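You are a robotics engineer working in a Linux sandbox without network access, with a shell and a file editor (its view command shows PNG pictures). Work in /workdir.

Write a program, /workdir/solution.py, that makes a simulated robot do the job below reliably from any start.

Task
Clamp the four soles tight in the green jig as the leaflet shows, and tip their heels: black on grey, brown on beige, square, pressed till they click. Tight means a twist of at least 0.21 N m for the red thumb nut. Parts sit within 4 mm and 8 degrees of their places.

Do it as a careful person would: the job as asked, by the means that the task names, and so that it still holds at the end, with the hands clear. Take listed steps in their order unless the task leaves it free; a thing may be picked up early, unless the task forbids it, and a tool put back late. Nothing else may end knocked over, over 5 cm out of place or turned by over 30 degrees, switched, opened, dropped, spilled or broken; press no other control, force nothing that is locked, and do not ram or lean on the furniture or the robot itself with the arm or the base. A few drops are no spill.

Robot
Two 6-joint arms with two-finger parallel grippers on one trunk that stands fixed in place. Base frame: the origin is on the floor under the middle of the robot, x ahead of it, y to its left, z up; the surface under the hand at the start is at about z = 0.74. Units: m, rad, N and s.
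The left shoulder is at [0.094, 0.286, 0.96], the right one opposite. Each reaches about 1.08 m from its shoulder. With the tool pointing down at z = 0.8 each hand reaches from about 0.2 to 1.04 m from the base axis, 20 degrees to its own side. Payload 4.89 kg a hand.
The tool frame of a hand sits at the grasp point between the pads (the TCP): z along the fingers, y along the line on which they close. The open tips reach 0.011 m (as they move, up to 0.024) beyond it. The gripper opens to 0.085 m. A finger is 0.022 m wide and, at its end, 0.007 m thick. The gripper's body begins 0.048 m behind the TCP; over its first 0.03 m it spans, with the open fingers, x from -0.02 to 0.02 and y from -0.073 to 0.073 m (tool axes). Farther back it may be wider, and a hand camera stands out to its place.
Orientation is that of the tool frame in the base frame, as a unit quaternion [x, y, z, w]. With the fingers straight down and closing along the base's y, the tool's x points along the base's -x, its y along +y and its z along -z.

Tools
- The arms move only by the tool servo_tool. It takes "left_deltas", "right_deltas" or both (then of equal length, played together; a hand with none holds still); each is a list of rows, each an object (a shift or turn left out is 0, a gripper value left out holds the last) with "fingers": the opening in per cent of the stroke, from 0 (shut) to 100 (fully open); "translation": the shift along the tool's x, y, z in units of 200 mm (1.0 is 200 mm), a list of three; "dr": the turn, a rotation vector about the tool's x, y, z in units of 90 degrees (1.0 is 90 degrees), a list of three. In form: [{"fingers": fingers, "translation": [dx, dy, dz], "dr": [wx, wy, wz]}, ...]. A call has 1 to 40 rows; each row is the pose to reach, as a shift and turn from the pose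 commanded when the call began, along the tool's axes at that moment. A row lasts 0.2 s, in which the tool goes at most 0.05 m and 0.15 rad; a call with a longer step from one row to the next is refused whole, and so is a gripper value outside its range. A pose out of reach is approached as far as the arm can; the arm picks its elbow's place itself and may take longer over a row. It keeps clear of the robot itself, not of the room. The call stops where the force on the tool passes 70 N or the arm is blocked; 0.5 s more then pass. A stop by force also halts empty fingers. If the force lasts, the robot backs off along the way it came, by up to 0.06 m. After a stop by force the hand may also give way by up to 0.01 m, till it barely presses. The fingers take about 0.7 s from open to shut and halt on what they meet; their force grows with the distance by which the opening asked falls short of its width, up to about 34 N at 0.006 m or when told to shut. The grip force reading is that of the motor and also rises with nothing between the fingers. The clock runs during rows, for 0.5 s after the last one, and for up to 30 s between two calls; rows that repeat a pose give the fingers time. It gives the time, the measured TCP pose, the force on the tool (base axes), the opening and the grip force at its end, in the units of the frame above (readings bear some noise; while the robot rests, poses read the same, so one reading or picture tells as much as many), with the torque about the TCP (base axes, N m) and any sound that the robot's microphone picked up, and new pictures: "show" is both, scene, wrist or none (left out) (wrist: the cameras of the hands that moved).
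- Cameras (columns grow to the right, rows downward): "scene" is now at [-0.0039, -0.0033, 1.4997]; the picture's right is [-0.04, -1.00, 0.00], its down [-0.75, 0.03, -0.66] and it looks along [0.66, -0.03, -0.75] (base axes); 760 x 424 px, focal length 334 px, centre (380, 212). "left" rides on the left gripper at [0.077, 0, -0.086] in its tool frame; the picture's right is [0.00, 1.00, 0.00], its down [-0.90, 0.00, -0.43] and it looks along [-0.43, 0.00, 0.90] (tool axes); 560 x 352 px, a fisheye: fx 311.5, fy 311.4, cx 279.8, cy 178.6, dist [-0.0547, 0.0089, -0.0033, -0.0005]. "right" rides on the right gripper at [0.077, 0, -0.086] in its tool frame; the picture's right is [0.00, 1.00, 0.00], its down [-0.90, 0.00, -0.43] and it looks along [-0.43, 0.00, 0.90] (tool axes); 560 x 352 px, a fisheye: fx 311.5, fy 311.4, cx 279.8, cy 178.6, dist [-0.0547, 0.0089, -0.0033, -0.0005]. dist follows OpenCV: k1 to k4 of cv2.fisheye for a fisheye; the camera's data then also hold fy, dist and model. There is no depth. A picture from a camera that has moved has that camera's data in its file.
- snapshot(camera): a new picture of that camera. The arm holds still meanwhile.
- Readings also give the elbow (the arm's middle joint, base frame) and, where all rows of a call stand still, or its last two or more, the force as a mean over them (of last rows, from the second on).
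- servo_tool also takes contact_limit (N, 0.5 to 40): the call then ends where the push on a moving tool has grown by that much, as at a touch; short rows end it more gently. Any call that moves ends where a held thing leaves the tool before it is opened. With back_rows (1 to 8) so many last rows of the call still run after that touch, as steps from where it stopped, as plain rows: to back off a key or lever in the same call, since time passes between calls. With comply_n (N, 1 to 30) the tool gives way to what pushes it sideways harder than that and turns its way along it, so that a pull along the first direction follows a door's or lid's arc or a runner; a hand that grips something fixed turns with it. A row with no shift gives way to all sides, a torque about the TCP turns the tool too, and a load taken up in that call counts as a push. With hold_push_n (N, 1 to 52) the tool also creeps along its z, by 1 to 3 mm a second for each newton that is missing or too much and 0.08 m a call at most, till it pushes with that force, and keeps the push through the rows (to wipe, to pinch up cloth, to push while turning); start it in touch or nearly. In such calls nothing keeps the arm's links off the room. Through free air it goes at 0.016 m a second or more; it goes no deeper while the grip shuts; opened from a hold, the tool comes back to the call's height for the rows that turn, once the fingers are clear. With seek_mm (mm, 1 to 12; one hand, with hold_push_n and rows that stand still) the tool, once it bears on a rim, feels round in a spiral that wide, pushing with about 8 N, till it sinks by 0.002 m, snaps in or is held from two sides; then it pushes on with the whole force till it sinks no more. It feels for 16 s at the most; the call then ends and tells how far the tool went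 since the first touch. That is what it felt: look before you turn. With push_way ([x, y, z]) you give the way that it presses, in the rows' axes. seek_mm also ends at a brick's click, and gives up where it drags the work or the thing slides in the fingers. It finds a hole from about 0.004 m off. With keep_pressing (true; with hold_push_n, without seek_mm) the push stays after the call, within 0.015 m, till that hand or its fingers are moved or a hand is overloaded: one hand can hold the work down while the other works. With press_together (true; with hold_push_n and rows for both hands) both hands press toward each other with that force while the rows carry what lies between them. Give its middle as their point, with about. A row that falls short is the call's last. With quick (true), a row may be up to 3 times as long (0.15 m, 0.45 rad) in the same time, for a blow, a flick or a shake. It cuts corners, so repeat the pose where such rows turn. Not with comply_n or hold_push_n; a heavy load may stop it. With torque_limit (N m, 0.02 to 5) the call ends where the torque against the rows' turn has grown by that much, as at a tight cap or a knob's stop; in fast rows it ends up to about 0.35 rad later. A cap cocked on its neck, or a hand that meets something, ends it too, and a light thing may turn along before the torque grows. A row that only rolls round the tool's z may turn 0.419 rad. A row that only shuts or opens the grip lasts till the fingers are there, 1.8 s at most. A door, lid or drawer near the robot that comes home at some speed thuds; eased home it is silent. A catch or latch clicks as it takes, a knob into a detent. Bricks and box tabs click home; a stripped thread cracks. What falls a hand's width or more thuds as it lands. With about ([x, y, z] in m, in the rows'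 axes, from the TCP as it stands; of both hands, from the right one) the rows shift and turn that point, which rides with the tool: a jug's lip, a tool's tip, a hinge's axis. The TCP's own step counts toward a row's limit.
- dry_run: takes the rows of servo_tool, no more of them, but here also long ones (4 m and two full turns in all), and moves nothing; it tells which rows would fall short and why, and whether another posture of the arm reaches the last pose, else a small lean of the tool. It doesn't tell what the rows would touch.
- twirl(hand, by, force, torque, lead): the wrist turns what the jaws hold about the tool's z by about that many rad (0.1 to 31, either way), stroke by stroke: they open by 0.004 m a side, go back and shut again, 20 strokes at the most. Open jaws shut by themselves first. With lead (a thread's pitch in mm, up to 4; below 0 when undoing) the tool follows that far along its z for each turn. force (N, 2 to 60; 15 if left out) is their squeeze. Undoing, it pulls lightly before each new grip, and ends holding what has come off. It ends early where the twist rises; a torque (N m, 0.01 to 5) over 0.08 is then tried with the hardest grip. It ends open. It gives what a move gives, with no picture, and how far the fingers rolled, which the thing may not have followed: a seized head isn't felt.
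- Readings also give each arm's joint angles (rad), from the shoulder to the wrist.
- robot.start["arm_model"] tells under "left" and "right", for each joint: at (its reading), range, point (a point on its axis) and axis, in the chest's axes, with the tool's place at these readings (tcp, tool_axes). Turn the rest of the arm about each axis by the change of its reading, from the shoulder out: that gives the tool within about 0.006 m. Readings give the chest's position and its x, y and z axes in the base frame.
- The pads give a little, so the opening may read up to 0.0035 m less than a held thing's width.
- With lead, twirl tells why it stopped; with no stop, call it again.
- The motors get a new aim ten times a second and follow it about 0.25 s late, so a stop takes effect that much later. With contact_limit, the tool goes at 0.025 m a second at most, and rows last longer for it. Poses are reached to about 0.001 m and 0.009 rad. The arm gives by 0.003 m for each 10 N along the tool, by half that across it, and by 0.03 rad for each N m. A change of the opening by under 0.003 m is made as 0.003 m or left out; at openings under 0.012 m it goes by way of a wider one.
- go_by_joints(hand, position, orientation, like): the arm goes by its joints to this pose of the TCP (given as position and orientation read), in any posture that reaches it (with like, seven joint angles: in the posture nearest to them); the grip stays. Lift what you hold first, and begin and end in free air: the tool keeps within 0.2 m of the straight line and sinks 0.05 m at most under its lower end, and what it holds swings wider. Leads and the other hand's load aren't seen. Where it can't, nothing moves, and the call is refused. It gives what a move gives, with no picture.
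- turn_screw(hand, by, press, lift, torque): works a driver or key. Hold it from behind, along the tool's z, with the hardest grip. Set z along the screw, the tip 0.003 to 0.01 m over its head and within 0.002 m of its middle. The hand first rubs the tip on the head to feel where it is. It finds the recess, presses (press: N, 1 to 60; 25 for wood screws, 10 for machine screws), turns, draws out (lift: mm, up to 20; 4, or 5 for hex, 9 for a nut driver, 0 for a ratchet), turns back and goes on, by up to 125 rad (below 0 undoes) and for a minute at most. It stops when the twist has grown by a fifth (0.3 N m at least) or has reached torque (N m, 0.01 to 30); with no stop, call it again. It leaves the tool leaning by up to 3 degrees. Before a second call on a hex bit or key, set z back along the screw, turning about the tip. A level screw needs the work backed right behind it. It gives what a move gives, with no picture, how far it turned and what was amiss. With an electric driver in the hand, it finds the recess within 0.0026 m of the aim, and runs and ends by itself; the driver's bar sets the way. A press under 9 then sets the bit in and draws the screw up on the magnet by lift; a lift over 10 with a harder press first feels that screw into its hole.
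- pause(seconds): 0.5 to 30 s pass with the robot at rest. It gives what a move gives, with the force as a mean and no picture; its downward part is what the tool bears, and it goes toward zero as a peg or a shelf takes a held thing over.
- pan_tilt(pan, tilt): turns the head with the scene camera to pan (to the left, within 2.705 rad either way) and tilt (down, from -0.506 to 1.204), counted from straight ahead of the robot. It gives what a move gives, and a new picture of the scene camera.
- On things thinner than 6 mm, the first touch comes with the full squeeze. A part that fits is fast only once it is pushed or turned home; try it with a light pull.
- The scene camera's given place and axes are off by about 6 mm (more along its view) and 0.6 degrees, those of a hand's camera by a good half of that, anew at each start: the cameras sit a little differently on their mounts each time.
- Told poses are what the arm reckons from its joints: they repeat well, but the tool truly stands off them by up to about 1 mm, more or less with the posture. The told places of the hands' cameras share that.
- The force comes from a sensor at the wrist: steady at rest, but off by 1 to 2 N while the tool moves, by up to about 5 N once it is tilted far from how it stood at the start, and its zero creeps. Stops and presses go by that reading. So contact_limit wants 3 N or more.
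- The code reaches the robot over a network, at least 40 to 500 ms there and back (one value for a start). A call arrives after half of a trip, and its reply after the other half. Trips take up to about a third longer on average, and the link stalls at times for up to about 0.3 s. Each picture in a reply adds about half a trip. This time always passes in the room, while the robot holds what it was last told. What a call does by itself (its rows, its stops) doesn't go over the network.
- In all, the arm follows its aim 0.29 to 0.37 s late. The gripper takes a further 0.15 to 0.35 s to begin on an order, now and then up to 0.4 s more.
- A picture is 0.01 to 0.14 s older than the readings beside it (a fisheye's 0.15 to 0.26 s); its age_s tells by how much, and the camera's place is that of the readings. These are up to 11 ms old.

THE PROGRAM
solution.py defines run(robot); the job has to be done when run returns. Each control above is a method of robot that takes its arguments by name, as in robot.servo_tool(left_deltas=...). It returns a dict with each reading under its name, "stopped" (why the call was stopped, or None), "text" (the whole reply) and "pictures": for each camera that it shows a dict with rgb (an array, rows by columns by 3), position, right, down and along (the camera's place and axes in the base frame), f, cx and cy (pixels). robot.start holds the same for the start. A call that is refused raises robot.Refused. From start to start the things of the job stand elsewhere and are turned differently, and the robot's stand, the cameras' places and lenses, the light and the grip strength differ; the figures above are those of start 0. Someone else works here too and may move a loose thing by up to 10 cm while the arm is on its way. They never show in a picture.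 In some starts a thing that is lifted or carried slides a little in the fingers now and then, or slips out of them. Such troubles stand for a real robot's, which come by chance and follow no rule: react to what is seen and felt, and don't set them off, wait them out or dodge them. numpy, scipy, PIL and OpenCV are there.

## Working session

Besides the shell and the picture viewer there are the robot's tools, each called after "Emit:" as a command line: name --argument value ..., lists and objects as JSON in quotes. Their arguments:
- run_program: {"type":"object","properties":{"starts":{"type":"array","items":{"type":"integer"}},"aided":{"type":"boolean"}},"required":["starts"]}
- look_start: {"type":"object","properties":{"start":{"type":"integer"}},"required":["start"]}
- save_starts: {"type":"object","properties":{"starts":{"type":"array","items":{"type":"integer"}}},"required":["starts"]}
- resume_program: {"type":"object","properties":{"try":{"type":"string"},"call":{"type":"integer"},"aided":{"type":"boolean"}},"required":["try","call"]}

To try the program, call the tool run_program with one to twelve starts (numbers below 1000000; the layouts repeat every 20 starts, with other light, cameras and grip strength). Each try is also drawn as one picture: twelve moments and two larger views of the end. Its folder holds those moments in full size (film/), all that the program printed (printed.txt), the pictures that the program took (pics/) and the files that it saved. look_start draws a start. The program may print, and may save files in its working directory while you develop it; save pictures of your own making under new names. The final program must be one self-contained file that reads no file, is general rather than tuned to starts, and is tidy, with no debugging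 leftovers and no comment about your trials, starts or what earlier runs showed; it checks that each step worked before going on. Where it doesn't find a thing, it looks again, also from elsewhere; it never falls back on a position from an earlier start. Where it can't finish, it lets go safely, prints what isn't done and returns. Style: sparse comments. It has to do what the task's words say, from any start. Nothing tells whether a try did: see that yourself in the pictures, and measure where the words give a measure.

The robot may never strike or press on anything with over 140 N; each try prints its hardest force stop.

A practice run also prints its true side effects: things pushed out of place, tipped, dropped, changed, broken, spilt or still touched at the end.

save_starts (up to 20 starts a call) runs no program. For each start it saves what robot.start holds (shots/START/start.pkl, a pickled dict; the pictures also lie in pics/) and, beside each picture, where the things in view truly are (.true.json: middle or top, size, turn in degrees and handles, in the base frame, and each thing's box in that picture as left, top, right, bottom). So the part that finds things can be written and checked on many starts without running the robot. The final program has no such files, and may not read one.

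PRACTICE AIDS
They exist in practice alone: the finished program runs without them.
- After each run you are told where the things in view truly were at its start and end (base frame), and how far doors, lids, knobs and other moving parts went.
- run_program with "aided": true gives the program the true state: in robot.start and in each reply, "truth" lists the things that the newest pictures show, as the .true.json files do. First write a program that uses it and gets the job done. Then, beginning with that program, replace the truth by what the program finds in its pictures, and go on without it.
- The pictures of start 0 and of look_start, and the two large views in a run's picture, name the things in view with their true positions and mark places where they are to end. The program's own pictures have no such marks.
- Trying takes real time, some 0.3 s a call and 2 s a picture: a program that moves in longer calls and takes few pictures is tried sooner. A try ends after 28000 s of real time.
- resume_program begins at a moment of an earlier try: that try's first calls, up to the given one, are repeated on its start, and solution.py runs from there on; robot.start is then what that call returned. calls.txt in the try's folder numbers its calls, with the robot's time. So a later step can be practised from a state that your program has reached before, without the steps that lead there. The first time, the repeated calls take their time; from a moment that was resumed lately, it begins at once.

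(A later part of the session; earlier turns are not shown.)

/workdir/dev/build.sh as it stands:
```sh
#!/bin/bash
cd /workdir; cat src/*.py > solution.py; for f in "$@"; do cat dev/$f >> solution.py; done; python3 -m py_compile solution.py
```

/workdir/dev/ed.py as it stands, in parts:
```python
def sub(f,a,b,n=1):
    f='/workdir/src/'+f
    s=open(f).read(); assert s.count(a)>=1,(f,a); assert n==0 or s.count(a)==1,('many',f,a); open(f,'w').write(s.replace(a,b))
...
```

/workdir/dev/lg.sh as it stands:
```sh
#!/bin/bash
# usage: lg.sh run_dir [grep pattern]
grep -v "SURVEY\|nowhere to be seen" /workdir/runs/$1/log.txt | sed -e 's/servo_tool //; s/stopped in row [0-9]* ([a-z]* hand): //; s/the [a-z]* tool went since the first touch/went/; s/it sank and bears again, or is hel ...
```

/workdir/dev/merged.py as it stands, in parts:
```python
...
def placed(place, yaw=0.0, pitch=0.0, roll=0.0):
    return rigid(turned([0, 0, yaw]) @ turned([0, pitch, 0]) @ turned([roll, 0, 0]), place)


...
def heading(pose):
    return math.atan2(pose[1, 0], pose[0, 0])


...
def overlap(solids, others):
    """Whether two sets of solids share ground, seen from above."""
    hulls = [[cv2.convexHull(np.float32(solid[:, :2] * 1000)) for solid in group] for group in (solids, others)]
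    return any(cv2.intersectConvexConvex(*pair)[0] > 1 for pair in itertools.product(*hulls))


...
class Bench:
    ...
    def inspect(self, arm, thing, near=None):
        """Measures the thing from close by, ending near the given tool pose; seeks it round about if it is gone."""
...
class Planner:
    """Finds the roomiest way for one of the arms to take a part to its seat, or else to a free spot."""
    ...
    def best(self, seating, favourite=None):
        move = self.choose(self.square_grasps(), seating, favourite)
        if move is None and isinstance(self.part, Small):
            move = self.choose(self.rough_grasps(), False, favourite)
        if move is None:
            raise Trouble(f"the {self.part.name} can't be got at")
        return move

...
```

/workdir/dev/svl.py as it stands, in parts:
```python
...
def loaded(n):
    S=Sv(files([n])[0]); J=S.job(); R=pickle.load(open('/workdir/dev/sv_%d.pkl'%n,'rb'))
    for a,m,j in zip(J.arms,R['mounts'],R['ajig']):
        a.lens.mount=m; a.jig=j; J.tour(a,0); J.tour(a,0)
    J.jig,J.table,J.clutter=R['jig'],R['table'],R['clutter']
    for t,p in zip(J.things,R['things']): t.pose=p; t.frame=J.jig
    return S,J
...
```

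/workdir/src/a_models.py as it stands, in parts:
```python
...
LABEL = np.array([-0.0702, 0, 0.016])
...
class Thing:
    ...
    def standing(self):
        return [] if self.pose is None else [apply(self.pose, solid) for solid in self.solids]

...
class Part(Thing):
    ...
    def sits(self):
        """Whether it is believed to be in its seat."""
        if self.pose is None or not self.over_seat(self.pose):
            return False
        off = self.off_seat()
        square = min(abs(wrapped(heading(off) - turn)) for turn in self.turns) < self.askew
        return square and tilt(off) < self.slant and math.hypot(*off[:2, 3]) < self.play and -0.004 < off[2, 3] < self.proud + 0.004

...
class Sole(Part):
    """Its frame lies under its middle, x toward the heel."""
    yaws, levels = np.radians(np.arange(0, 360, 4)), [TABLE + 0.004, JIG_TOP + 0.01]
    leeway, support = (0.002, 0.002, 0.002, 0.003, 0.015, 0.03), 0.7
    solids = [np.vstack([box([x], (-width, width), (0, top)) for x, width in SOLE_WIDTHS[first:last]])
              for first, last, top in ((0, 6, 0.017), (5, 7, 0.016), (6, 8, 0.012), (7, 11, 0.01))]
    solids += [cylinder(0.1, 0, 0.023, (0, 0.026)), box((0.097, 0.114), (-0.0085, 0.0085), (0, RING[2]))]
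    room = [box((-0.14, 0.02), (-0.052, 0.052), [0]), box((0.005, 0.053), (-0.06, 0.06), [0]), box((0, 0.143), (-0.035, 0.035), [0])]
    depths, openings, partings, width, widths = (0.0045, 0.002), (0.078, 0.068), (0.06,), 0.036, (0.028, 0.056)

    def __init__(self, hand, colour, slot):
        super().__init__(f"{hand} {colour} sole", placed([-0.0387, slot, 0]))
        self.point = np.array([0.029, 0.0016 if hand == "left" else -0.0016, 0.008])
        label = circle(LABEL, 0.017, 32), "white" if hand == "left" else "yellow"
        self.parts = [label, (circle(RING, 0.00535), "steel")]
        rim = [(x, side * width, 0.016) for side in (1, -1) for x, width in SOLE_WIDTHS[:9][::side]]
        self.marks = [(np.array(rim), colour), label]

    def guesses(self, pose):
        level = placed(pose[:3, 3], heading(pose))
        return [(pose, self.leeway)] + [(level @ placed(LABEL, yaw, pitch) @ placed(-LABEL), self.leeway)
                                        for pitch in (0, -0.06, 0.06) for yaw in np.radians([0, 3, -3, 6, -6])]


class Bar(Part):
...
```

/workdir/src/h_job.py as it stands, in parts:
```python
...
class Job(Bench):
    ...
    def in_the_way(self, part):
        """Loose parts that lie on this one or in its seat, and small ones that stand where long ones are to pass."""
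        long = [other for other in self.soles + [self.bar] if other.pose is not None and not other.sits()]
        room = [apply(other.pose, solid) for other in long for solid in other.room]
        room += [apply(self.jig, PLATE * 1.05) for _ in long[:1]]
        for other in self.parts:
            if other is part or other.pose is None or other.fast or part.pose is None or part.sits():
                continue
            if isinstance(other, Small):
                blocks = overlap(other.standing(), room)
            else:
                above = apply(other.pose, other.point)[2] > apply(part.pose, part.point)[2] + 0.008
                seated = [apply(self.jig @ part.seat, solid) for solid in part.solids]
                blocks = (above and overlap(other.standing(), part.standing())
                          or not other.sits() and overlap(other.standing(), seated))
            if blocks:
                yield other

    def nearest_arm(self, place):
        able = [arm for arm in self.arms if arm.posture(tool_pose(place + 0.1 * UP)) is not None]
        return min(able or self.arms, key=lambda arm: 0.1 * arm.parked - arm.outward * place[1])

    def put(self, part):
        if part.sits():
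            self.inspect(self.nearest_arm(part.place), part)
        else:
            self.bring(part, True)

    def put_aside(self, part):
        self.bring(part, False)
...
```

```bash
cd /workdir && cat > /tmp/e1.py <<'EOF'
import sys; sys.path.insert(0,'/workdir/dev')
from ed import *
sub('src/a_models.py', """        level = placed(pose[:3, 3], heading(pose))
        return [(pose, self.leeway)] + [(level @ placed(LABEL, yaw, pitch) @ placed(-LABEL), self.leeway)
                                        for pitch in (0, -0.06, 0.06) for yaw in np.radians([0, 3, -3, 6, -6])]
""", """        level = placed(pose[:3, 3], heading(pose))
        others = [level @ placed(LABEL, yaw, pitch) @ placed(-LABEL)
                  for pitch in (0, -0.06, 0.06) for yaw in np.radians([0, 3, -3, 6, -6])]
        return [(guess, self.leeway) for guess in [level @ placed([0, 0, 0], 0, -math.asin(pose[2, 0]))] + others]
""")
sub('src/a_models.py', "(0.0045, 0.002), (0.078, 0.068), (0.06,)", "(0.0045, 0.002), (0.078, 0.068, 0.06), (0.06,)")
sub('src/h_job.py', """            self.inspect(self.nearest_arm(part.place), part)
            move, looked = Planner(self, part).best(seating), []
        while""", """            self.inspect(self.nearest_arm(part.place), part)
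            if seating and part.sits():
                return
            move, looked = Planner(self, part).best(seating), []
        while""")
sub('src/h_job.py', """            if other is part or other.pose is None or other.fast or part.pose is None or part.sits():
                continue
            if isinstance(other, Small):
                blocks = overlap(other.standing(), room)
""", """            if other is part or other.pose is None or other.fast or part.pose is None or part.sits() and other.sits():
                continue
            if isinstance(other, Small):
                blocks = not part.sits() and overlap(other.standing(), room)
""")
EOF
cat dev/ed.py; python3 /tmp/e1.py && dev/build.sh exp_debug.py && echo ok
```

```text
def sub(f,a,b,n=1):
    f='/workdir/src/'+f
    s=open(f).read(); assert s.count(a)>=1,(f,a); assert n==0 or s.count(a)==1,('many',f,a); open(f,'w').write(s.replace(a,b))
def between(f,a,b,new):
    f='/workdir/src/'+f
    s=open(f).read(); i=s.index(a); j=s.index(b,i+len(a)) if b else len(s); open(f,'w').write(s[:i]+new+s[j:])
  File "/tmp/e1.py", line 3, in <module>
    sub('src/a_models.py', """        level = placed(pose[:3, 3], heading(pose))
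    ~~~^^^^^^^^^^^^^^^^^^^^^^^^^^^^^^^^^^^^^^^^^^^^^^^^^^^^^^^^^^^^^^^^^^^^^^^^^
            return [(pose, self.leeway)] + [(level @ placed(LABEL, yaw, pitch) @ placed(-LABEL), self.leeway)
            ^^^^^^^^^^^^^^^^^^^^^^^^^^^^^^^^^^^^^^^^^^^^^^^^^^^^^^^^^^^^^^^^^^^^^^^^^^^^^^^^^^^^^^^^^^^^^^^^^
    ...<4 lines>...
            return [(guess, self.leeway) for guess in [level @ placed([0, 0, 0], 0, -math.asin(pose[2, 0]))] + others]
            ^^^^^^^^^^^^^^^^^^^^^^^^^^^^^^^^^^^^^^^^^^^^^^^^^^^^^^^^^^^^^^^^^^^^^^^^^^^^^^^^^^^^^^^^^^^^^^^^^^^^^^^^^^
    """)
    ^^^^
  File "/workdir/dev/ed.py", line 3, in sub
    s=open(f).read(); assert s.count(a)>=1,(f,a); assert n==0 or s.count(a)==1,('many',f,a); open(f,'w').write(s.replace(a,b))
      ~~~~^^^
FileNotFoundError: [Errno 2] No such file or directory: '/workdir/src/src/a_models.py'
```

```bash
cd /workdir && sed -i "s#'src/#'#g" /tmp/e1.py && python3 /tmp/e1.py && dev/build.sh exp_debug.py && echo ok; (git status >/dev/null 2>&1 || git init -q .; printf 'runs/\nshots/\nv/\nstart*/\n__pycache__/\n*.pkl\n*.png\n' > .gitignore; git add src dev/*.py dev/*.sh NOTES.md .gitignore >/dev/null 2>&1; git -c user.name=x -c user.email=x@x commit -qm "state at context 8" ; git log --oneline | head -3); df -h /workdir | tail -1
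```

```text
ok
/dev/vda        252G  4.1G   78G   5% /
bash: git: command not found
bash: git: command not found
bash: git: command not found
```

```bash
cd /workdir && rm -f .gitignore && mkdir -p bak && cp -r src bak/src_030
```

```text
(no output)
```

Emit:
run_program --starts '[500,501,502,503,504,505,506,507,508,509]'

```text
start 500: the program ran to its end; ended at 625 s after 172 calls; force stops 0; side effects: none; picture: runs/030_start500/film.png
truly, at the start (base frame, m): left grey sandal sole middle [0.618, 0.263, 0.763], turned -178.0 degrees; right grey sandal sole middle [0.618, -0.263, 0.763], turned 179.0 degrees; left beige sandal sole middle [0.618, 0.369, 0.763], turned 179.0 degrees; right beige sandal sole middle [0.561, -0.402, 0.763], turned 180.0 degrees; clamp bar middle [0.792, 0.123, 0.747], turned 90.0 degrees; red thumb nut middle [0.814, 0.35, 0.749], turned -23.0 degrees; red thumb nut middle [0.628, 0.453, 0.749], turned 167.0 degrees; black peg tip middle [0.806, -0.231, 0.748], turned 64.0 degrees; black peg tip middle [0.862, -0.427, 0.748], turned -114.0 degrees; brown peg tip middle [0.904, -0.268, 0.748], turned -102.0 degrees; brown peg tip middle [0.571, -0.046, 0.76], turned 11.0 degrees; seat core middle [0.55, 0.525, 0.748], turned -90.0 degrees; water coupling middle [0.645, 0.525, 0.772], turned 90.0 degrees
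truly, at the end (base frame, m): 
Trying to put the right beige sole in its place: the right beige sole slipped out.
Trying to put the right beige sole in its place: the right beige sole slipped out.
Trying to put the clamp bar in its place: the clamp bar slipped out.
Trying to put the clamp bar in its place: the clamp bar can't be got at.
Trying to put the clamp bar in its place: the clamp bar can't be got at.
Trying to put the clamp bar in its place: the clamp bar can't be got at.
Trying to put the clamp bar in its place: the clamp bar can't be got at.
Trying to put the clamp bar in its place: the clamp bar can't be got at.
Trying to put the clamp bar in its place: the clamp bar can't be got at.
Trying to put the clamp bar in its place: the clamp bar can't be got at.
Trying to put the clamp bar in its place: the clamp bar can't be got at.
Trying to put the clamp bar in its place: the clamp bar can't be got at.
Trying to put the clamp bar in its place: the clamp bar can't be got at.
Trying to put the clamp bar in its place: the clamp bar can't be got at.
Not done: put the clamp bar in its place; put the red nut in its place; tighten a red nut; set a black tip on the left grey sole; set a black tip on the right grey sole; set a brown tip on the left beige sole; set a brown tip on the right beige sole.

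start 501: the program ran to its end; ended at 1259 s after 364 calls; force stops 0; side effects: none; picture: runs/030_start501/film.png
truly, at the start (base frame, m): left grey sandal sole middle [0.624, 0.363, 0.763], turned 179.0 degrees; right grey sandal sole middle [0.611, -0.161, 0.763], turned 179.0 degrees; left beige sandal sole middle [0.585, 0.5, 0.763], turned 163.0 degrees; right beige sandal sole middle [0.581, -0.276, 0.763], turned 175.0 degrees; clamp bar middle [0.809, 0.079, 0.747], turned -91.0 degrees; red thumb nut middle [0.879, 0.485, 0.749], turned -140.0 degrees; red thumb nut middle [0.888, 0.388, 0.749], turned -25.0 degrees; black peg tip middle [0.694, 0.002, 0.76], turned -5.0 degrees; black peg tip middle [0.612, -0.066, 0.76], turned 38.0 degrees; brown peg tip middle [0.771, 0.065, 0.748], turned -88.0 degrees; brown peg tip middle [0.747, -0.343, 0.748], turned 85.0 degrees; tip holder middle [0.805, -0.215, 0.753], turned -90.0 degrees; water coupling middle [0.645, 0.625, 0.772], turned 90.0 degrees; seat core middle [0.55, 0.625, 0.748], turned -90.0 degrees; copper sprue bush middle [0.7, 0.625, 0.762], turned -90.0 degrees; cavity block middle [0.55, 0.702, 0.766], turned -90.0 degrees
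truly, at the end (base frame, m): left grey sandal sole middle [0.618, 0.243, 0.775], turned 180.0 degrees; right grey sandal sole middle [0.618, 0.146, 0.775], turned -180.0 degrees; left beige sandal sole middle [0.618, 0.053, 0.775], turned 180.0 degrees; right beige sandal sole middle [0.619, -0.043, 0.775], turned -180.0 degrees; clamp bar middle [0.658, 0.099, 0.773], turned -90.0 degrees; red thumb nut middle [0.658, 0.195, 0.789], turned -145.0 degrees; red thumb nut middle [0.658, 0.005, 0.789], turned -59.0 degrees; black peg tip middle [0.723, 0.242, 0.794], turned 1.0 degrees; black peg tip middle [0.723, 0.148, 0.794], turned 0.0 degrees; brown peg tip middle [0.724, 0.052, 0.794], turned -90.0 degrees; brown peg tip middle [0.725, -0.042, 0.794], turned 90.0 degrees; seat core middle [0.55, 0.625, 0.748], turned -90.0 degrees; cavity block middle [0.55, 0.702, 0.766], turned -90.0 degrees; water coupling middle [0.645, 0.625, 0.772], turned 90.0 degrees; brass thumb nut middle [0.53, 0.79, 0.749], turned 90.0 degrees; cavity block middle [0.65, 0.702, 0.766], turned 90.0 degrees
The soles are clamped and the heels are tipped.

start 502: the program ran to its end; ended at 1324 s after 357 calls; force stops 0; side effects: none; picture: runs/030_start502/film.png
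truly, at the start (base frame, m): left grey sandal sole middle [0.649, 0.11, 0.763], turned 180.0 degrees; right grey sandal sole middle [0.549, -0.376, 0.764], turned 171.0 degrees; left beige sandal sole middle [0.504, 0.226, 0.763], turned -173.0 degrees; right beige sandal sole middle [0.547, -0.537, 0.763], turned 18.0 degrees; clamp bar middle [0.795, -0.136, 0.747], turned -91.0 degrees; red thumb nut middle [0.841, 0.164, 0.749], turned -71.0 degrees; red thumb nut middle [0.959, 0.165, 0.749], turned 54.0 degrees; black peg tip middle [0.865, -0.461, 0.748], turned 152.0 degrees; black peg tip middle [0.727, -0.275, 0.76], turned 26.0 degrees; brown peg tip middle [0.641, -0.12, 0.76], turned 159.0 degrees; brown peg tip middle [0.671, -0.264, 0.76], turned -8.0 degrees; tipping leaflet middle [0.936, -0.147, 0.873], turned -91.0 degrees; tip holder middle [0.805, -0.465, 0.753], turned -90.0 degrees; water coupling middle [0.645, 0.375, 0.772], turned 90.0 degrees; guide pillar middle [0.765, 0.375, 0.792], turned -90.0 degrees; copper sprue bush middle [0.7, 0.375, 0.762], turned -90.0 degrees
truly, at the end (base frame, m): left grey sandal sole middle [0.619, -0.006, 0.775], turned -180.0 degrees; right grey sandal sole middle [0.618, -0.104, 0.775], turned -180.0 degrees; left beige sandal sole middle [0.618, -0.197, 0.775], turned 180.0 degrees; right beige sandal sole middle [0.618, -0.294, 0.775], turned 180.0 degrees; clamp bar middle [0.658, -0.149, 0.773], turned -90.0 degrees; red thumb nut middle [0.658, -0.055, 0.789], turned -86.0 degrees; red thumb nut middle [0.658, -0.245, 0.789], turned 52.0 degrees; black peg tip middle [0.723, -0.103, 0.794], turned 180.0 degrees; black peg tip middle [0.724, -0.007, 0.794], turned 90.0 degrees; brown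 peg tip middle [0.723, -0.198, 0.794], turned 180.0 degrees; core pin middle [0.53, 0.615, 0.758], turned -90.0 degrees; brass thumb nut middle [0.53, 0.54, 0.749], turned 90.0 degrees; cavity block middle [0.55, 0.452, 0.766], turned -90.0 degrees; cavity block middle [0.65, 0.452, 0.766], turned 90.0 degrees; seat core middle [0.55, 0.375, 0.748], turned -90.0 degrees; water coupling middle [0.645, 0.375, 0.772], turned 90.0 degrees
The soles are clamped and the heels are tipped.

start 503: the program ran to its end; ended at 1636 s after 385 calls; force stops 0; side effects: none; picture: runs/030_start503/film.png
truly, at the start (base frame, m): left grey sandal sole middle [0.631, 0.213, 0.763], turned -179.0 degrees; right grey sandal sole middle [0.641, -0.311, 0.763], turned 180.0 degrees; left beige sandal sole middle [0.639, 0.343, 0.763], turned 172.0 degrees; right beige sandal sole middle [0.569, -0.444, 0.763], turned 175.0 degrees; clamp bar middle [0.791, -0.039, 0.747], turned -89.0 degrees; red thumb nut middle [0.951, 0.239, 0.749], turned 81.0 degrees; red thumb nut middle [0.829, 0.229, 0.749], turned 104.0 degrees; black peg tip middle [0.602, -0.157, 0.76], turned 102.0 degrees; black peg tip middle [0.869, -0.346, 0.748], turned 81.0 degrees; brown peg tip middle [0.772, -0.398, 0.748], turned 6.0 degrees; brown peg tip middle [0.887, -0.459, 0.748], turned 27.0 degrees; tip holder middle [0.805, -0.365, 0.753], turned -90.0 degrees; water coupling middle [0.645, 0.475, 0.772], turned 90.0 degrees; seat core middle [0.55, 0.475, 0.748], turned -90.0 degrees; copper sprue bush middle [0.7, 0.475, 0.762], turned -90.0 degrees; drilled holder middle [0.705, 0.475, 0.753], turned -90.0 degrees
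truly, at the end (base frame, m): left grey sandal sole middle [0.618, 0.093, 0.775], turned 180.0 degrees; right grey sandal sole middle [0.619, -0.003, 0.775], turned 180.0 degrees; left beige sandal sole middle [0.618, -0.096, 0.775], turned -180.0 degrees; right beige sandal sole middle [0.618, -0.194, 0.775], turned -180.0 degrees; clamp bar middle [0.659, -0.051, 0.773], turned -90.0 degrees; red thumb nut middle [0.658, -0.145, 0.789], turned 86.0 degrees; red thumb nut middle [0.658, 0.045, 0.789], turned 91.0 degrees; black peg tip middle [0.725, -0.001, 0.794], turned 90.0 degrees; black peg tip middle [0.723, 0.092, 0.794], turned 91.0 degrees; brown peg tip middle [0.723, -0.096, 0.794], turned 0.0 degrees; cavity block middle [0.55, 0.552, 0.766], turned -90.0 degrees; brass thumb nut middle [0.53, 0.64, 0.749], turned 90.0 degrees; core pin middle [0.53, 0.715, 0.758], turned -90.0 degrees; seat core middle [0.55, 0.475, 0.748], turned -90.0 degrees; cavity block middle [0.65, 0.552, 0.766], turned 90.0 degrees; water coupling middle [0.645, 0.475, 0.772], turned 90.0 degrees
Trying to put the red nut in its place: the red nut wasn't caught.
Trying to put the red nut in its place: the red nut slipped out.
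The soles are clamped and the heels are tipped.

start 504: the program ran to its end; ended at 1427 s after 359 calls; force stops 0; side effects: none; picture: runs/030_start504/film.png
truly, at the start (base frame, m): left grey sandal sole middle [0.658, 0.316, 0.763], turned 174.0 degrees; right grey sandal sole middle [0.741, -0.207, 0.763], turned -180.0 degrees; left beige sandal sole middle [0.629, 0.44, 0.763], turned 175.0 degrees; right beige sandal sole middle [0.743, -0.311, 0.763], turned -179.0 degrees; clamp bar middle [0.912, 0.047, 0.747], turned -90.0 degrees; red thumb nut middle [0.881, 0.322, 0.749], turned -95.0 degrees; red thumb nut middle [0.942, 0.387, 0.749], turned -87.0 degrees; black peg tip middle [0.933, -0.381, 0.748], turned -28.0 degrees; brown peg tip middle [0.887, -0.026, 0.748], turned 65.0 degrees; brown peg tip middle [0.668, -0.393, 0.748], turned 117.0 degrees; seat core middle [0.65, 0.575, 0.748], turned -90.0 degrees; tip holder middle [0.905, -0.265, 0.753], turned -90.0 degrees; water coupling middle [0.745, 0.575, 0.772], turned 90.0 degrees; cavity block middle [0.65, 0.652, 0.766], turned -90.0 degrees
truly, at the end (base frame, m): left grey sandal sole middle [0.718, 0.194, 0.775], turned -180.0 degrees; right grey sandal sole middle [0.719, 0.097, 0.775], turned -180.0 degrees; left beige sandal sole middle [0.719, 0.003, 0.775], turned 180.0 degrees; right beige sandal sole middle [0.718, -0.094, 0.775], turned -180.0 degrees; clamp bar middle [0.758, 0.051, 0.773], turned -90.0 degrees; red thumb nut middle [0.758, -0.045, 0.789], turned -111.0 degrees; red thumb nut middle [0.758, 0.145, 0.789], turned -90.0 degrees; black peg tip middle [0.823, 0.193, 0.794], turned -90.0 degrees; black peg tip middle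 [0.824, 0.098, 0.794], turned 0.0 degrees; brown peg tip middle [0.825, 0.002, 0.794], turned 90.0 degrees; cavity block middle [0.65, 0.652, 0.766], turned -90.0 degrees; seat core middle [0.65, 0.575, 0.748], turned -90.0 degrees; brass thumb nut middle [0.63, 0.74, 0.749], turned 90.0 degrees; cavity block middle [0.75, 0.652, 0.766], turned 90.0 degrees; copper sprue bush middle [0.8, 0.575, 0.762], turned -90.0 degrees
Trying to put the left grey sole in its place: the left grey sole wasn't caught.
The soles are clamped and the heels are tipped.

start 505: the program ran to its end; ended at 1434 s after 368 calls; force stops 1, the hardest at 70 N; side effects: none; picture: runs/030_start505/film.png
truly, at the start (base frame, m): left grey sandal sole middle [0.618, 0.363, 0.763], turned -178.0 degrees; right grey sandal sole middle [0.595, -0.167, 0.763], turned 175.0 degrees; left beige sandal sole middle [0.548, 0.494, 0.763], turned -179.0 degrees; right beige sandal sole middle [0.606, -0.32, 0.763], turned 20.0 degrees; clamp bar middle [0.806, 0.137, 0.747], turned -91.0 degrees; red thumb nut middle [0.947, 0.369, 0.749], turned -80.0 degrees; red thumb nut middle [0.79, 0.406, 0.749], turned 94.0 degrees; black peg tip middle [0.605, -0.004, 0.76], turned -104.0 degrees; black peg tip middle [0.833, -0.154, 0.748], turned -100.0 degrees; brown peg tip middle [0.704, 0.012, 0.76], turned -128.0 degrees; brown peg tip middle [0.772, 0.008, 0.748], turned 123.0 degrees; tip holder middle [0.802, -0.179, 0.753], turned -90.0 degrees; seat core middle [0.55, 0.625, 0.748], turned -90.0 degrees; water coupling middle [0.645, 0.625, 0.772], turned 90.0 degrees; tipping leaflet middle [0.937, 0.1, 0.873], turned -90.0 degrees; copper sprue bush middle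 [0.7, 0.625, 0.762], turned -90.0 degrees
truly, at the end (base frame, m): left grey sandal sole middle [0.618, 0.243, 0.775], turned 180.0 degrees; right grey sandal sole middle [0.619, 0.146, 0.775], turned -180.0 degrees; left beige sandal sole middle [0.618, 0.054, 0.775], turned -180.0 degrees; right beige sandal sole middle [0.618, -0.044, 0.775], turned 180.0 degrees; clamp bar middle [0.658, 0.1, 0.773], turned -90.0 degrees; red thumb nut middle [0.658, 0.005, 0.789], turned -74.0 degrees; red thumb nut middle [0.658, 0.195, 0.789], turned 81.0 degrees; black peg tip middle [0.724, 0.242, 0.794], turned -91.0 degrees; black peg tip middle [0.725, 0.148, 0.794], turned -90.0 degrees; brown peg tip middle [0.723, 0.053, 0.794], turned 0.0 degrees; brown peg tip middle [0.723, -0.043, 0.794], turned 90.0 degrees; seat core middle [0.55, 0.625, 0.748], turned -90.0 degrees; cavity block middle [0.55, 0.702, 0.766], turned -90.0 degrees; water coupling middle [0.645, 0.625, 0.772], turned 90.0 degrees; brass thumb nut middle [0.53, 0.79, 0.749], turned 90.0 degrees; cavity block middle [0.65, 0.702, 0.766], turned 90.0 degrees
Trying to move the brown tip aside: the brown tip wasn't caught.
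The soles are clamped and the heels are tipped.

start 506: the program ran to its end; ended at 1398 s after 371 calls; force stops 0; side effects: none; picture: runs/030_start506/film.png
truly, at the start (base frame, m): left grey sandal sole middle [0.571, 0.26, 0.763], turned -179.0 degrees; right grey sandal sole middle [0.668, -0.263, 0.763], turned 179.0 degrees; left beige sandal sole middle [0.665, 0.368, 0.763], turned 179.0 degrees; right beige sandal sole middle [0.666, -0.372, 0.763], turned 179.0 degrees; clamp bar middle [0.85, 0.0, 0.747], turned -90.0 degrees; red thumb nut middle [0.651, 0.457, 0.749], turned 31.0 degrees; red thumb nut middle [0.883, 0.402, 0.749], turned 120.0 degrees; black peg tip middle [0.713, -0.073, 0.76], turned 75.0 degrees; black peg tip middle [0.854, -0.2, 0.748], turned 110.0 degrees; brown peg tip middle [0.776, 0.143, 0.76], turned 66.0 degrees; brown peg tip middle [0.634, -0.445, 0.748], turned -79.0 degrees; tip holder middle [0.855, -0.315, 0.753], turned -90.0 degrees; seat core middle [0.6, 0.525, 0.748], turned -90.0 degrees; water coupling middle [0.695, 0.525, 0.772], turned 90.0 degrees; copper sprue bush middle [0.75, 0.525, 0.762], turned -90.0 degrees; drilled holder middle [0.755, 0.525, 0.753], turned -90.0 degrees
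truly, at the end (base frame, m): left grey sandal sole middle [0.669, 0.144, 0.775], turned 180.0 degrees; right grey sandal sole middle [0.669, 0.046, 0.775], turned -180.0 degrees; left beige sandal sole middle [0.668, -0.046, 0.775], turned -180.0 degrees; right beige sandal sole middle [0.668, -0.144, 0.775], turned 180.0 degrees; clamp bar middle [0.709, -0.001, 0.773], turned -90.0 degrees; red thumb nut middle [0.708, -0.095, 0.789], turned 17.0 degrees; red thumb nut middle [0.708, 0.095, 0.789], turned 101.0 degrees; black peg tip middle [0.775, 0.048, 0.794], turned 1.0 degrees; black peg tip middle [0.775, 0.143, 0.794], turned 89.0 degrees; brown peg tip middle [0.773, -0.143, 0.794], turned 90.0 degrees; brown peg tip middle [0.773, -0.046, 0.794], turned -90.0 degrees; cavity block middle [0.6, 0.602, 0.766], turned -90.0 degrees; brass thumb nut middle [0.58, 0.69, 0.749], turned 90.0 degrees; seat core middle [0.6, 0.525, 0.748], turned -90.0 degrees; core pin middle [0.58, 0.765, 0.758], turned -90.0 degrees; cavity block middle [0.7, 0.602, 0.766], turned 90.0 degrees
Trying to move the black tip aside: the black tip slipped out.
Trying to put the right grey sole in its place: the right grey sole slipped out.
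The soles are clamped and the heels are tipped.

start 507: the program ran to its end; ended at 1397 s after 390 calls; force stops 0; side effects: none; picture: runs/030_start507/film.png
truly, at the start (base frame, m): left grey sandal sole middle [0.618, 0.213, 0.763], turned -178.0 degrees; right grey sandal sole middle [0.618, -0.313, 0.763], turned 179.0 degrees; left beige sandal sole middle [0.592, 0.342, 0.763], turned 172.0 degrees; right beige sandal sole middle [0.608, -0.422, 0.763], turned 178.0 degrees; clamp bar middle [0.802, -0.06, 0.747], turned -92.0 degrees; red thumb nut middle [0.786, 0.229, 0.749], turned -131.0 degrees; red thumb nut middle [0.83, 0.3, 0.749], turned -76.0 degrees; black peg tip middle [0.791, -0.25, 0.748], turned 117.0 degrees; black peg tip middle [0.719, -0.104, 0.76], turned -144.0 degrees; brown peg tip middle [0.776, -0.511, 0.748], turned -64.0 degrees; brown peg tip middle [0.848, -0.286, 0.748], turned 42.0 degrees; water coupling middle [0.645, 0.475, 0.772], turned 90.0 degrees; guide pillar middle [0.765, 0.475, 0.792], turned -90.0 degrees; copper sprue bush middle [0.7, 0.475, 0.762], turned -90.0 degrees; seat core middle [0.55, 0.475, 0.748], turned -90.0 degrees; drilled holder middle [0.705, 0.475, 0.753], turned -90.0 degrees
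truly, at the end (base frame, m): left grey sandal sole middle [0.619, 0.093, 0.775], turned 180.0 degrees; right grey sandal sole middle [0.618, -0.004, 0.775], turned 180.0 degrees; left beige sandal sole middle [0.618, -0.096, 0.775], turned -180.0 degrees; right beige sandal sole middle [0.618, -0.194, 0.775], turned -180.0 degrees; clamp bar middle [0.658, -0.051, 0.773], turned -90.0 degrees; red thumb nut middle [0.658, -0.145, 0.789], turned -159.0 degrees; red thumb nut middle [0.658, 0.045, 0.789], turned -83.0 degrees; black peg tip middle [0.724, -0.003, 0.794], turned -180.0 degrees; black peg tip middle [0.725, 0.092, 0.794], turned -179.0 degrees; brown peg tip middle [0.723, -0.097, 0.794], turned -90.0 degrees; cavity block middle [0.55, 0.552, 0.766], turned -90.0 degrees; brass thumb nut middle [0.53, 0.64, 0.749], turned 90.0 degrees; core pin middle [0.53, 0.715, 0.758], turned -90.0 degrees; seat core middle [0.55, 0.475, 0.748], turned -90.0 degrees; cavity block middle [0.65, 0.552, 0.766], turned 90.0 degrees; water coupling middle [0.645, 0.475, 0.772], turned 90.0 degrees
Trying to move the black tip aside: the black tip slipped out.
Trying to put the red nut in its place: the red nut slipped out.
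The soles are clamped and the heels are tipped.

start 508: the program ran to its end; ended at 1314 s after 342 calls; force stops 0; side effects: none; picture: runs/030_start508/film.png
truly, at the start (base frame, m): left grey sandal sole middle [0.536, 0.297, 0.763], turned 7.0 degrees; right grey sandal sole middle [0.639, -0.209, 0.763], turned 0.0 degrees; left beige sandal sole middle [0.661, 0.464, 0.763], turned -169.0 degrees; right beige sandal sole middle [0.681, -0.325, 0.763], turned 172.0 degrees; clamp bar middle [0.844, 0.056, 0.747], turned -88.0 degrees; red thumb nut middle [0.942, 0.451, 0.749], turned -72.0 degrees; red thumb nut middle [1.001, 0.358, 0.749], turned -81.0 degrees; black peg tip middle [0.924, -0.307, 0.748], turned 146.0 degrees; black peg tip middle [0.815, -0.15, 0.748], turned 43.0 degrees; brown peg tip middle [0.921, -0.356, 0.748], turned 92.0 degrees; brown peg tip middle [0.881, -0.347, 0.748], turned -136.0 degrees; water coupling middle [0.695, 0.575, 0.772], turned 90.0 degrees; copper sprue bush middle [0.75, 0.575, 0.762], turned -90.0 degrees; guide pillar middle [0.815, 0.575, 0.792], turned -90.0 degrees; drilled holder middle [0.755, 0.575, 0.753], turned -90.0 degrees; seat core middle [0.6, 0.575, 0.748], turned -90.0 degrees
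truly, at the end (base frame, m): left grey sandal sole middle [0.668, 0.193, 0.775], turned 180.0 degrees; right grey sandal sole middle [0.668, 0.097, 0.775], turned -180.0 degrees; left beige sandal sole middle [0.668, 0.004, 0.775], turned -180.0 degrees; right beige sandal sole middle [0.669, -0.093, 0.775], turned -180.0 degrees; clamp bar middle [0.708, 0.051, 0.773], turned -90.0 degrees; red thumb nut middle [0.708, 0.145, 0.789], turned -93.0 degrees; red thumb nut middle [0.708, -0.045, 0.789], turned -86.0 degrees; black peg tip middle [0.773, 0.192, 0.794], turned -180.0 degrees; black peg tip middle [0.774, 0.098, 0.794], turned 90.0 degrees; brown peg tip middle [0.774, 0.004, 0.794], turned 90.0 degrees; cavity block middle [0.6, 0.652, 0.766], turned -90.0 degrees; seat core middle [0.6, 0.575, 0.748], turned -90.0 degrees; brass thumb nut middle [0.58, 0.74, 0.749], turned 90.0 degrees; water coupling middle [0.695, 0.575, 0.772], turned 90.0 degrees; core pin middle [0.58, 0.815, 0.758], turned -90.0 degrees; cavity block middle [0.7, 0.652, 0.766], turned 90.0 degrees
The soles are clamped and the heels are tipped.

start 509: the program ran to its end; ended at 1448 s after 358 calls; force stops 0; side effects: none; picture: runs/030_start509/film.png
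truly, at the start (base frame, m): left grey sandal sole middle [0.609, 0.217, 0.763], turned 179.0 degrees; right grey sandal sole middle [0.599, -0.319, 0.763], turned 173.0 degrees; left beige sandal sole middle [0.859, 0.354, 0.763], turned -12.0 degrees; right beige sandal sole middle [0.544, -0.485, 0.763], turned 13.0 degrees; clamp bar middle [0.798, -0.047, 0.747], turned -91.0 degrees; red thumb nut middle [0.773, 0.181, 0.749], turned 108.0 degrees; red thumb nut middle [0.833, 0.248, 0.749], turned 4.0 degrees; black peg tip middle [0.832, -0.188, 0.752], turned 174.0 degrees; black peg tip middle [0.741, -0.198, 0.76], turned -156.0 degrees; brown peg tip middle [0.682, -0.059, 0.76], turned -121.0 degrees; brown peg tip middle [0.853, -0.449, 0.748], turned 79.0 degrees; water coupling middle [0.645, 0.475, 0.772], turned 90.0 degrees; seat core middle [0.55, 0.475, 0.748], turned -90.0 degrees; copper sprue bush middle [0.7, 0.475, 0.762], turned -90.0 degrees; drilled holder middle [0.705, 0.475, 0.753], turned -90.0 degrees; guide pillar middle [0.765, 0.475, 0.792], turned -90.0 degrees
truly, at the end (base frame, m): left grey sandal sole middle [0.618, 0.093, 0.775], turned -180.0 degrees; right grey sandal sole middle [0.619, -0.003, 0.775], turned 180.0 degrees; left beige sandal sole middle [0.619, -0.096, 0.775], turned -180.0 degrees; right beige sandal sole middle [0.619, -0.194, 0.775], turned 180.0 degrees; clamp bar middle [0.657, -0.05, 0.773], turned -90.0 degrees; red thumb nut middle [0.658, 0.045, 0.789], turned 102.0 degrees; red thumb nut middle [0.658, -0.145, 0.789], turned -20.0 degrees; black peg tip middle [0.725, -0.002, 0.794], turned 90.0 degrees; black peg tip middle [0.723, 0.092, 0.794], turned -180.0 degrees; brown peg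 tip middle [0.725, -0.193, 0.794], turned -90.0 degrees; brown peg tip middle [0.725, -0.097, 0.795], turned 90.0 degrees; cavity block middle [0.55, 0.552, 0.766], turned -90.0 degrees; brass thumb nut middle [0.53, 0.64, 0.749], turned 90.0 degrees; core pin middle [0.53, 0.715, 0.758], turned -90.0 degrees; seat core middle [0.55, 0.475, 0.748], turned -90.0 degrees; cavity block middle [0.65, 0.552, 0.766], turned 90.0 degrees
Trying to put the right grey sole in its place: the fingers met something above the right grey sole.
The soles are clamped and the heels are tipped.
```

```bash
cd /workdir; dev/lg.sh 030_start500 | sed -n '1,200p' | grep -n "" | sed -n '18,90p' | cut -c1-220
```

```text
18:[65 241s] hover off [0. 0.6 26.] w 0.0364 
19:[66 245s] {'cl': 5} right [0.6465 0.0457 0.7809] F [0.3, 0.5, 1.2] w 0.0364 touch
20:[71 256s] saw right grey sole q0.99 [0.6186 0.0467 0.752] yaw -0 tilt 0.1 moved 0.9 seat [0.5 -0.3 -0.] -0.0 
21:[71 256s] PUT left beige sole [0.6184 0.3671 0.7397] cpu 46
22:[74 270s] saw left beige sole q0.99 [0.6185 0.3671 0.7394] yaw -1 tilt 0.4 moved 0.3 
23:[74 270s] take left [0.6475 0.3679 0.7663] [-0.03 0. -0.] 0.078 -> [0.6474 -0.0467 0.7786] [-0. -0.01 -0.] 0.06 True
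24:[78 280s] held w 0.0368 off [-0.8 0.1 1.9]
25:[81 288s] hover off [0. 0.2 56.3] w 0.0356 
26:[82 295s] {'cl': 5} left [0.6472 -0.0468 0.7845] F [1.0, 0.2, -0.4] w 0.0356 touch
27:[83 306s] {'push': 10, 'seek_mm': 3} left [0.6475 -0.0425 0.7807] F [1.4, 0.8, 0.5] w 0.0348 went: [0.0, 0.0042, -0.0037]|sank
28:[84 308s] {'cl': 5} left [0.6475 -0.0427 0.7807] F [0.6, -0.1, 0.0] w 0.0348 touch
29:[89 319s] saw left beige sole q0.99 [0.6177 -0.0481 0.7515] yaw 0 tilt 0.5 moved 2.5 seat [-0.6 0.2 -0.5] 0.4 
30:[89 319s] PUT right beige sole [0.5601 -0.4015 0.7401] cpu 48
31:[92 333s] saw right beige sole q0.98 [0.5603 -0.4014 0.7398] yaw -0 tilt 0.0 moved 0.4 
32:[92 333s] take right [0.5893 -0.4032 0.7664] [-0.01 0. 0.] 0.078 -> [0.647 -0.1446 0.7786] [-0. -0. 0.] 0.06 True
33:[96 343s] held w 0.0364 off [0. -0.4 1.5]
34:[98 347s] {} right [0.6355 -0.2011 0.8122] F [0.1, 0.7, -1.2] w 0.0 the held thing left the tool
35:[99 348s] SEEK right beige sole [0.6065 -0.1999 0.7841]
36:[103 362s] found [0.5884 -0.2555 0.74] tilt 0
37:[103 362s] !! Trying to put the right beige sole in its place: the right beige sole slipped out.
38:[103 362s] PUT right grey sole [0.6186 0.0467 0.752] cpu 51
39:[105 370s] saw right grey sole q0.98 [0.6185 0.0466 0.7518] yaw -0 tilt 0.0 moved 0.2 seat [0.4 -0.4 -0.2] -0.0 
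40:[105 370s] PUT left beige sole [0.6177 -0.0481 0.7515] cpu 51
41:[107 377s] saw left beige sole q0.99 [0.6174 -0.0477 0.7519] yaw 0 tilt 0.1 moved 0.6 seat [-0.7 0.3 -0.1] 0.3 
42:[107 377s] PUT right beige sole [0.5884 -0.2555 0.74] cpu 52
43:[109 385s] saw right beige sole q0.98 [0.5886 -0.2557 0.7401] yaw -4 tilt 0.2 moved 0.3 
44:[109 385s] take right [0.6173 -0.2595 0.7669] [-0.08 0. 0.] 0.078 -> [0.6471 -0.1446 0.7786] [-0. -0. -0.] 0.06 True
45:[113 396s] held w 0.0368 off [-0.5 0.4 1.4]
46:[115 400s] {} right [0.6464 -0.1446 0.806] F [-0.2, 0.4, 0.1] w 0.0244 the held thing left the tool
47:[116 402s] SEEK right beige sole [0.6179 -0.1428 0.7779]
48:[120 416s] found [0.6175 -0.1432 0.7516] tilt 0
49:[120 416s] !! Trying to put the right beige sole in its place: the right beige sole slipped out.
50:[120 416s] PUT left grey sole [0.6192 0.1413 0.7517] cpu 55
51:[123 430s] saw left grey sole q0.99 [0.6191 0.1414 0.7518] yaw 0 tilt 0.2 moved 0.1 seat [0.7 -0.3 -0.2] 0.0 
52:[123 430s] PUT right grey sole [0.6185 0.0466 0.7518] cpu 56
53:[125 437s] saw right grey sole q0.96 [0.619 0.0469 0.7521] yaw 0 tilt 0.3 moved 0.7 seat [0.7 0.2 0.1] 0.1 
54:[125 437s] PUT left beige sole [0.6174 -0.0477 0.7519] cpu 56
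55:[127 444s] saw left beige sole q0.88 [0.6177 -0.0479 0.7519] yaw 0 tilt 0.0 moved 0.4 seat [-0.5 0.4 -0.1] 0.3 
56:[127 444s] PUT right beige sole [0.6175 -0.1432 0.7516] cpu 56
57:[130 460s] saw right beige sole q0.98 [0.6178 -0.1431 0.7519] yaw -0 tilt 0.2 moved 0.4 seat [-0.3 -0.1 -0.1] -0.4 
58:[130 460s] PUT clamp bar [0.7917 0.1221 0.7458] cpu 57
59:[133 476s] saw clamp bar q0.93 [0.7917 0.1218 0.7461] yaw 90 tilt 0.1 moved 0.4 
60:[133 476s] take left [0.7917 0.1218 0.7652] [1.56 0. -0.] 0.031 -> [0.657 -0.0008 0.7921] [1.57 -0. 0.] 0.036 True
61:[137 485s] held w 0.024 off [-0.1 -0.5 0.4]
62:[138 487s] {} left [0.7918 0.1213 0.8422] F [-0.1, 0.5, -0.5] w 0.0 the held thing left the tool
63:[139 488s] SEEK clamp bar [0.7919 0.1218 0.8227]
64:[143 505s] found [0.8166 0.1217 0.7469] tilt 0
65:[143 505s] !! Trying to put the clamp bar in its place: the clamp bar slipped out.
66:[143 505s] PUT left grey sole [0.6191 0.1414 0.7518] cpu 62
67:[145 512s] saw left grey sole q0.95 [0.6194 0.1415 0.752] yaw 0 tilt 0.2 moved 0.4 seat [1. -0.2 0.] 0.1 
68:[145 512s] PUT right grey sole [0.619 0.0469 0.7521] cpu 62
69:[147 519s] saw right grey sole q0.95 [0.619 0.0469 0.7521] yaw 0 tilt 0.3 moved 0.1 seat [0.6 0.2 0.1] 0.1 
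70:[147 519s] PUT left beige sole [0.6177 -0.0479 0.7519] cpu 63
71:[149 526s] saw left beige sole q0.93 [0.6177 -0.0478 0.7522] yaw 0 tilt 0.1 moved 0.3 seat [-0.6 0.5 0.2] 0.4 
72:[149 526s] PUT clamp bar [0.8166 0.1217 0.7469] cpu 63
73:[151 534s] saw clamp bar q0.91 [0.8169 0.122 0.7462] yaw 90 tilt 0.3 moved 0.8 
74:[151 534s] !! Trying to put the clamp bar in its place: the clamp bar can't be got at.
75:[151 534s] PUT clamp bar [0.8169 0.122 0.7462] cpu 65
76:[153 543s] saw clamp bar q0.90 [0.8169 0.1218 0.7461] yaw 90 tilt 0.4 moved 0.2 
77:[153 543s] !! Trying to put the clamp bar in its place: the clamp bar can't be got at.
78:[153 543s] PUT clamp bar [0.8169 0.1218 0.7461] cpu 68
79:[155 551s] saw clamp bar q0.89 [0.8169 0.1218 0.746] yaw 90 tilt 0.4 moved 0.1 
80:[155 551s] !! Trying to put the clamp bar in its place: the clamp bar can't be got at.
81:[155 551s] PUT clamp bar [0.8169 0.1218 0.746] cpu 70
82:[157 559s] saw clamp bar q0.91 [0.8169 0.1218 0.7461] yaw 90 tilt 0.5 moved 0.0 
83:[157 559s] !! Trying to put the clamp bar in its place: the clamp bar can't be got at.
84:[157 559s] PUT clamp bar [0.8169 0.1218 0.7461] cpu 72
85:[159 567s] saw clamp bar q0.90 [0.8169 0.1218 0.7461] yaw 90 tilt 0.6 moved 0.1 
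86:[159 567s] !! Trying to put the clamp bar in its place: the clamp bar can't be got at.
87:[159 567s] PUT clamp bar [0.8169 0.1218 0.7461] cpu 75
88:[161 576s] saw clamp bar q0.90 [0.8169 0.1218 0.7459] yaw 90 tilt 0.7 moved 0.2 
89:[161 576s] !! Trying to put the clamp bar in its place: the clamp bar can't be got at.
90:[161 576s] PUT clamp bar [0.8169 0.1218 0.7459] cpu 77
```

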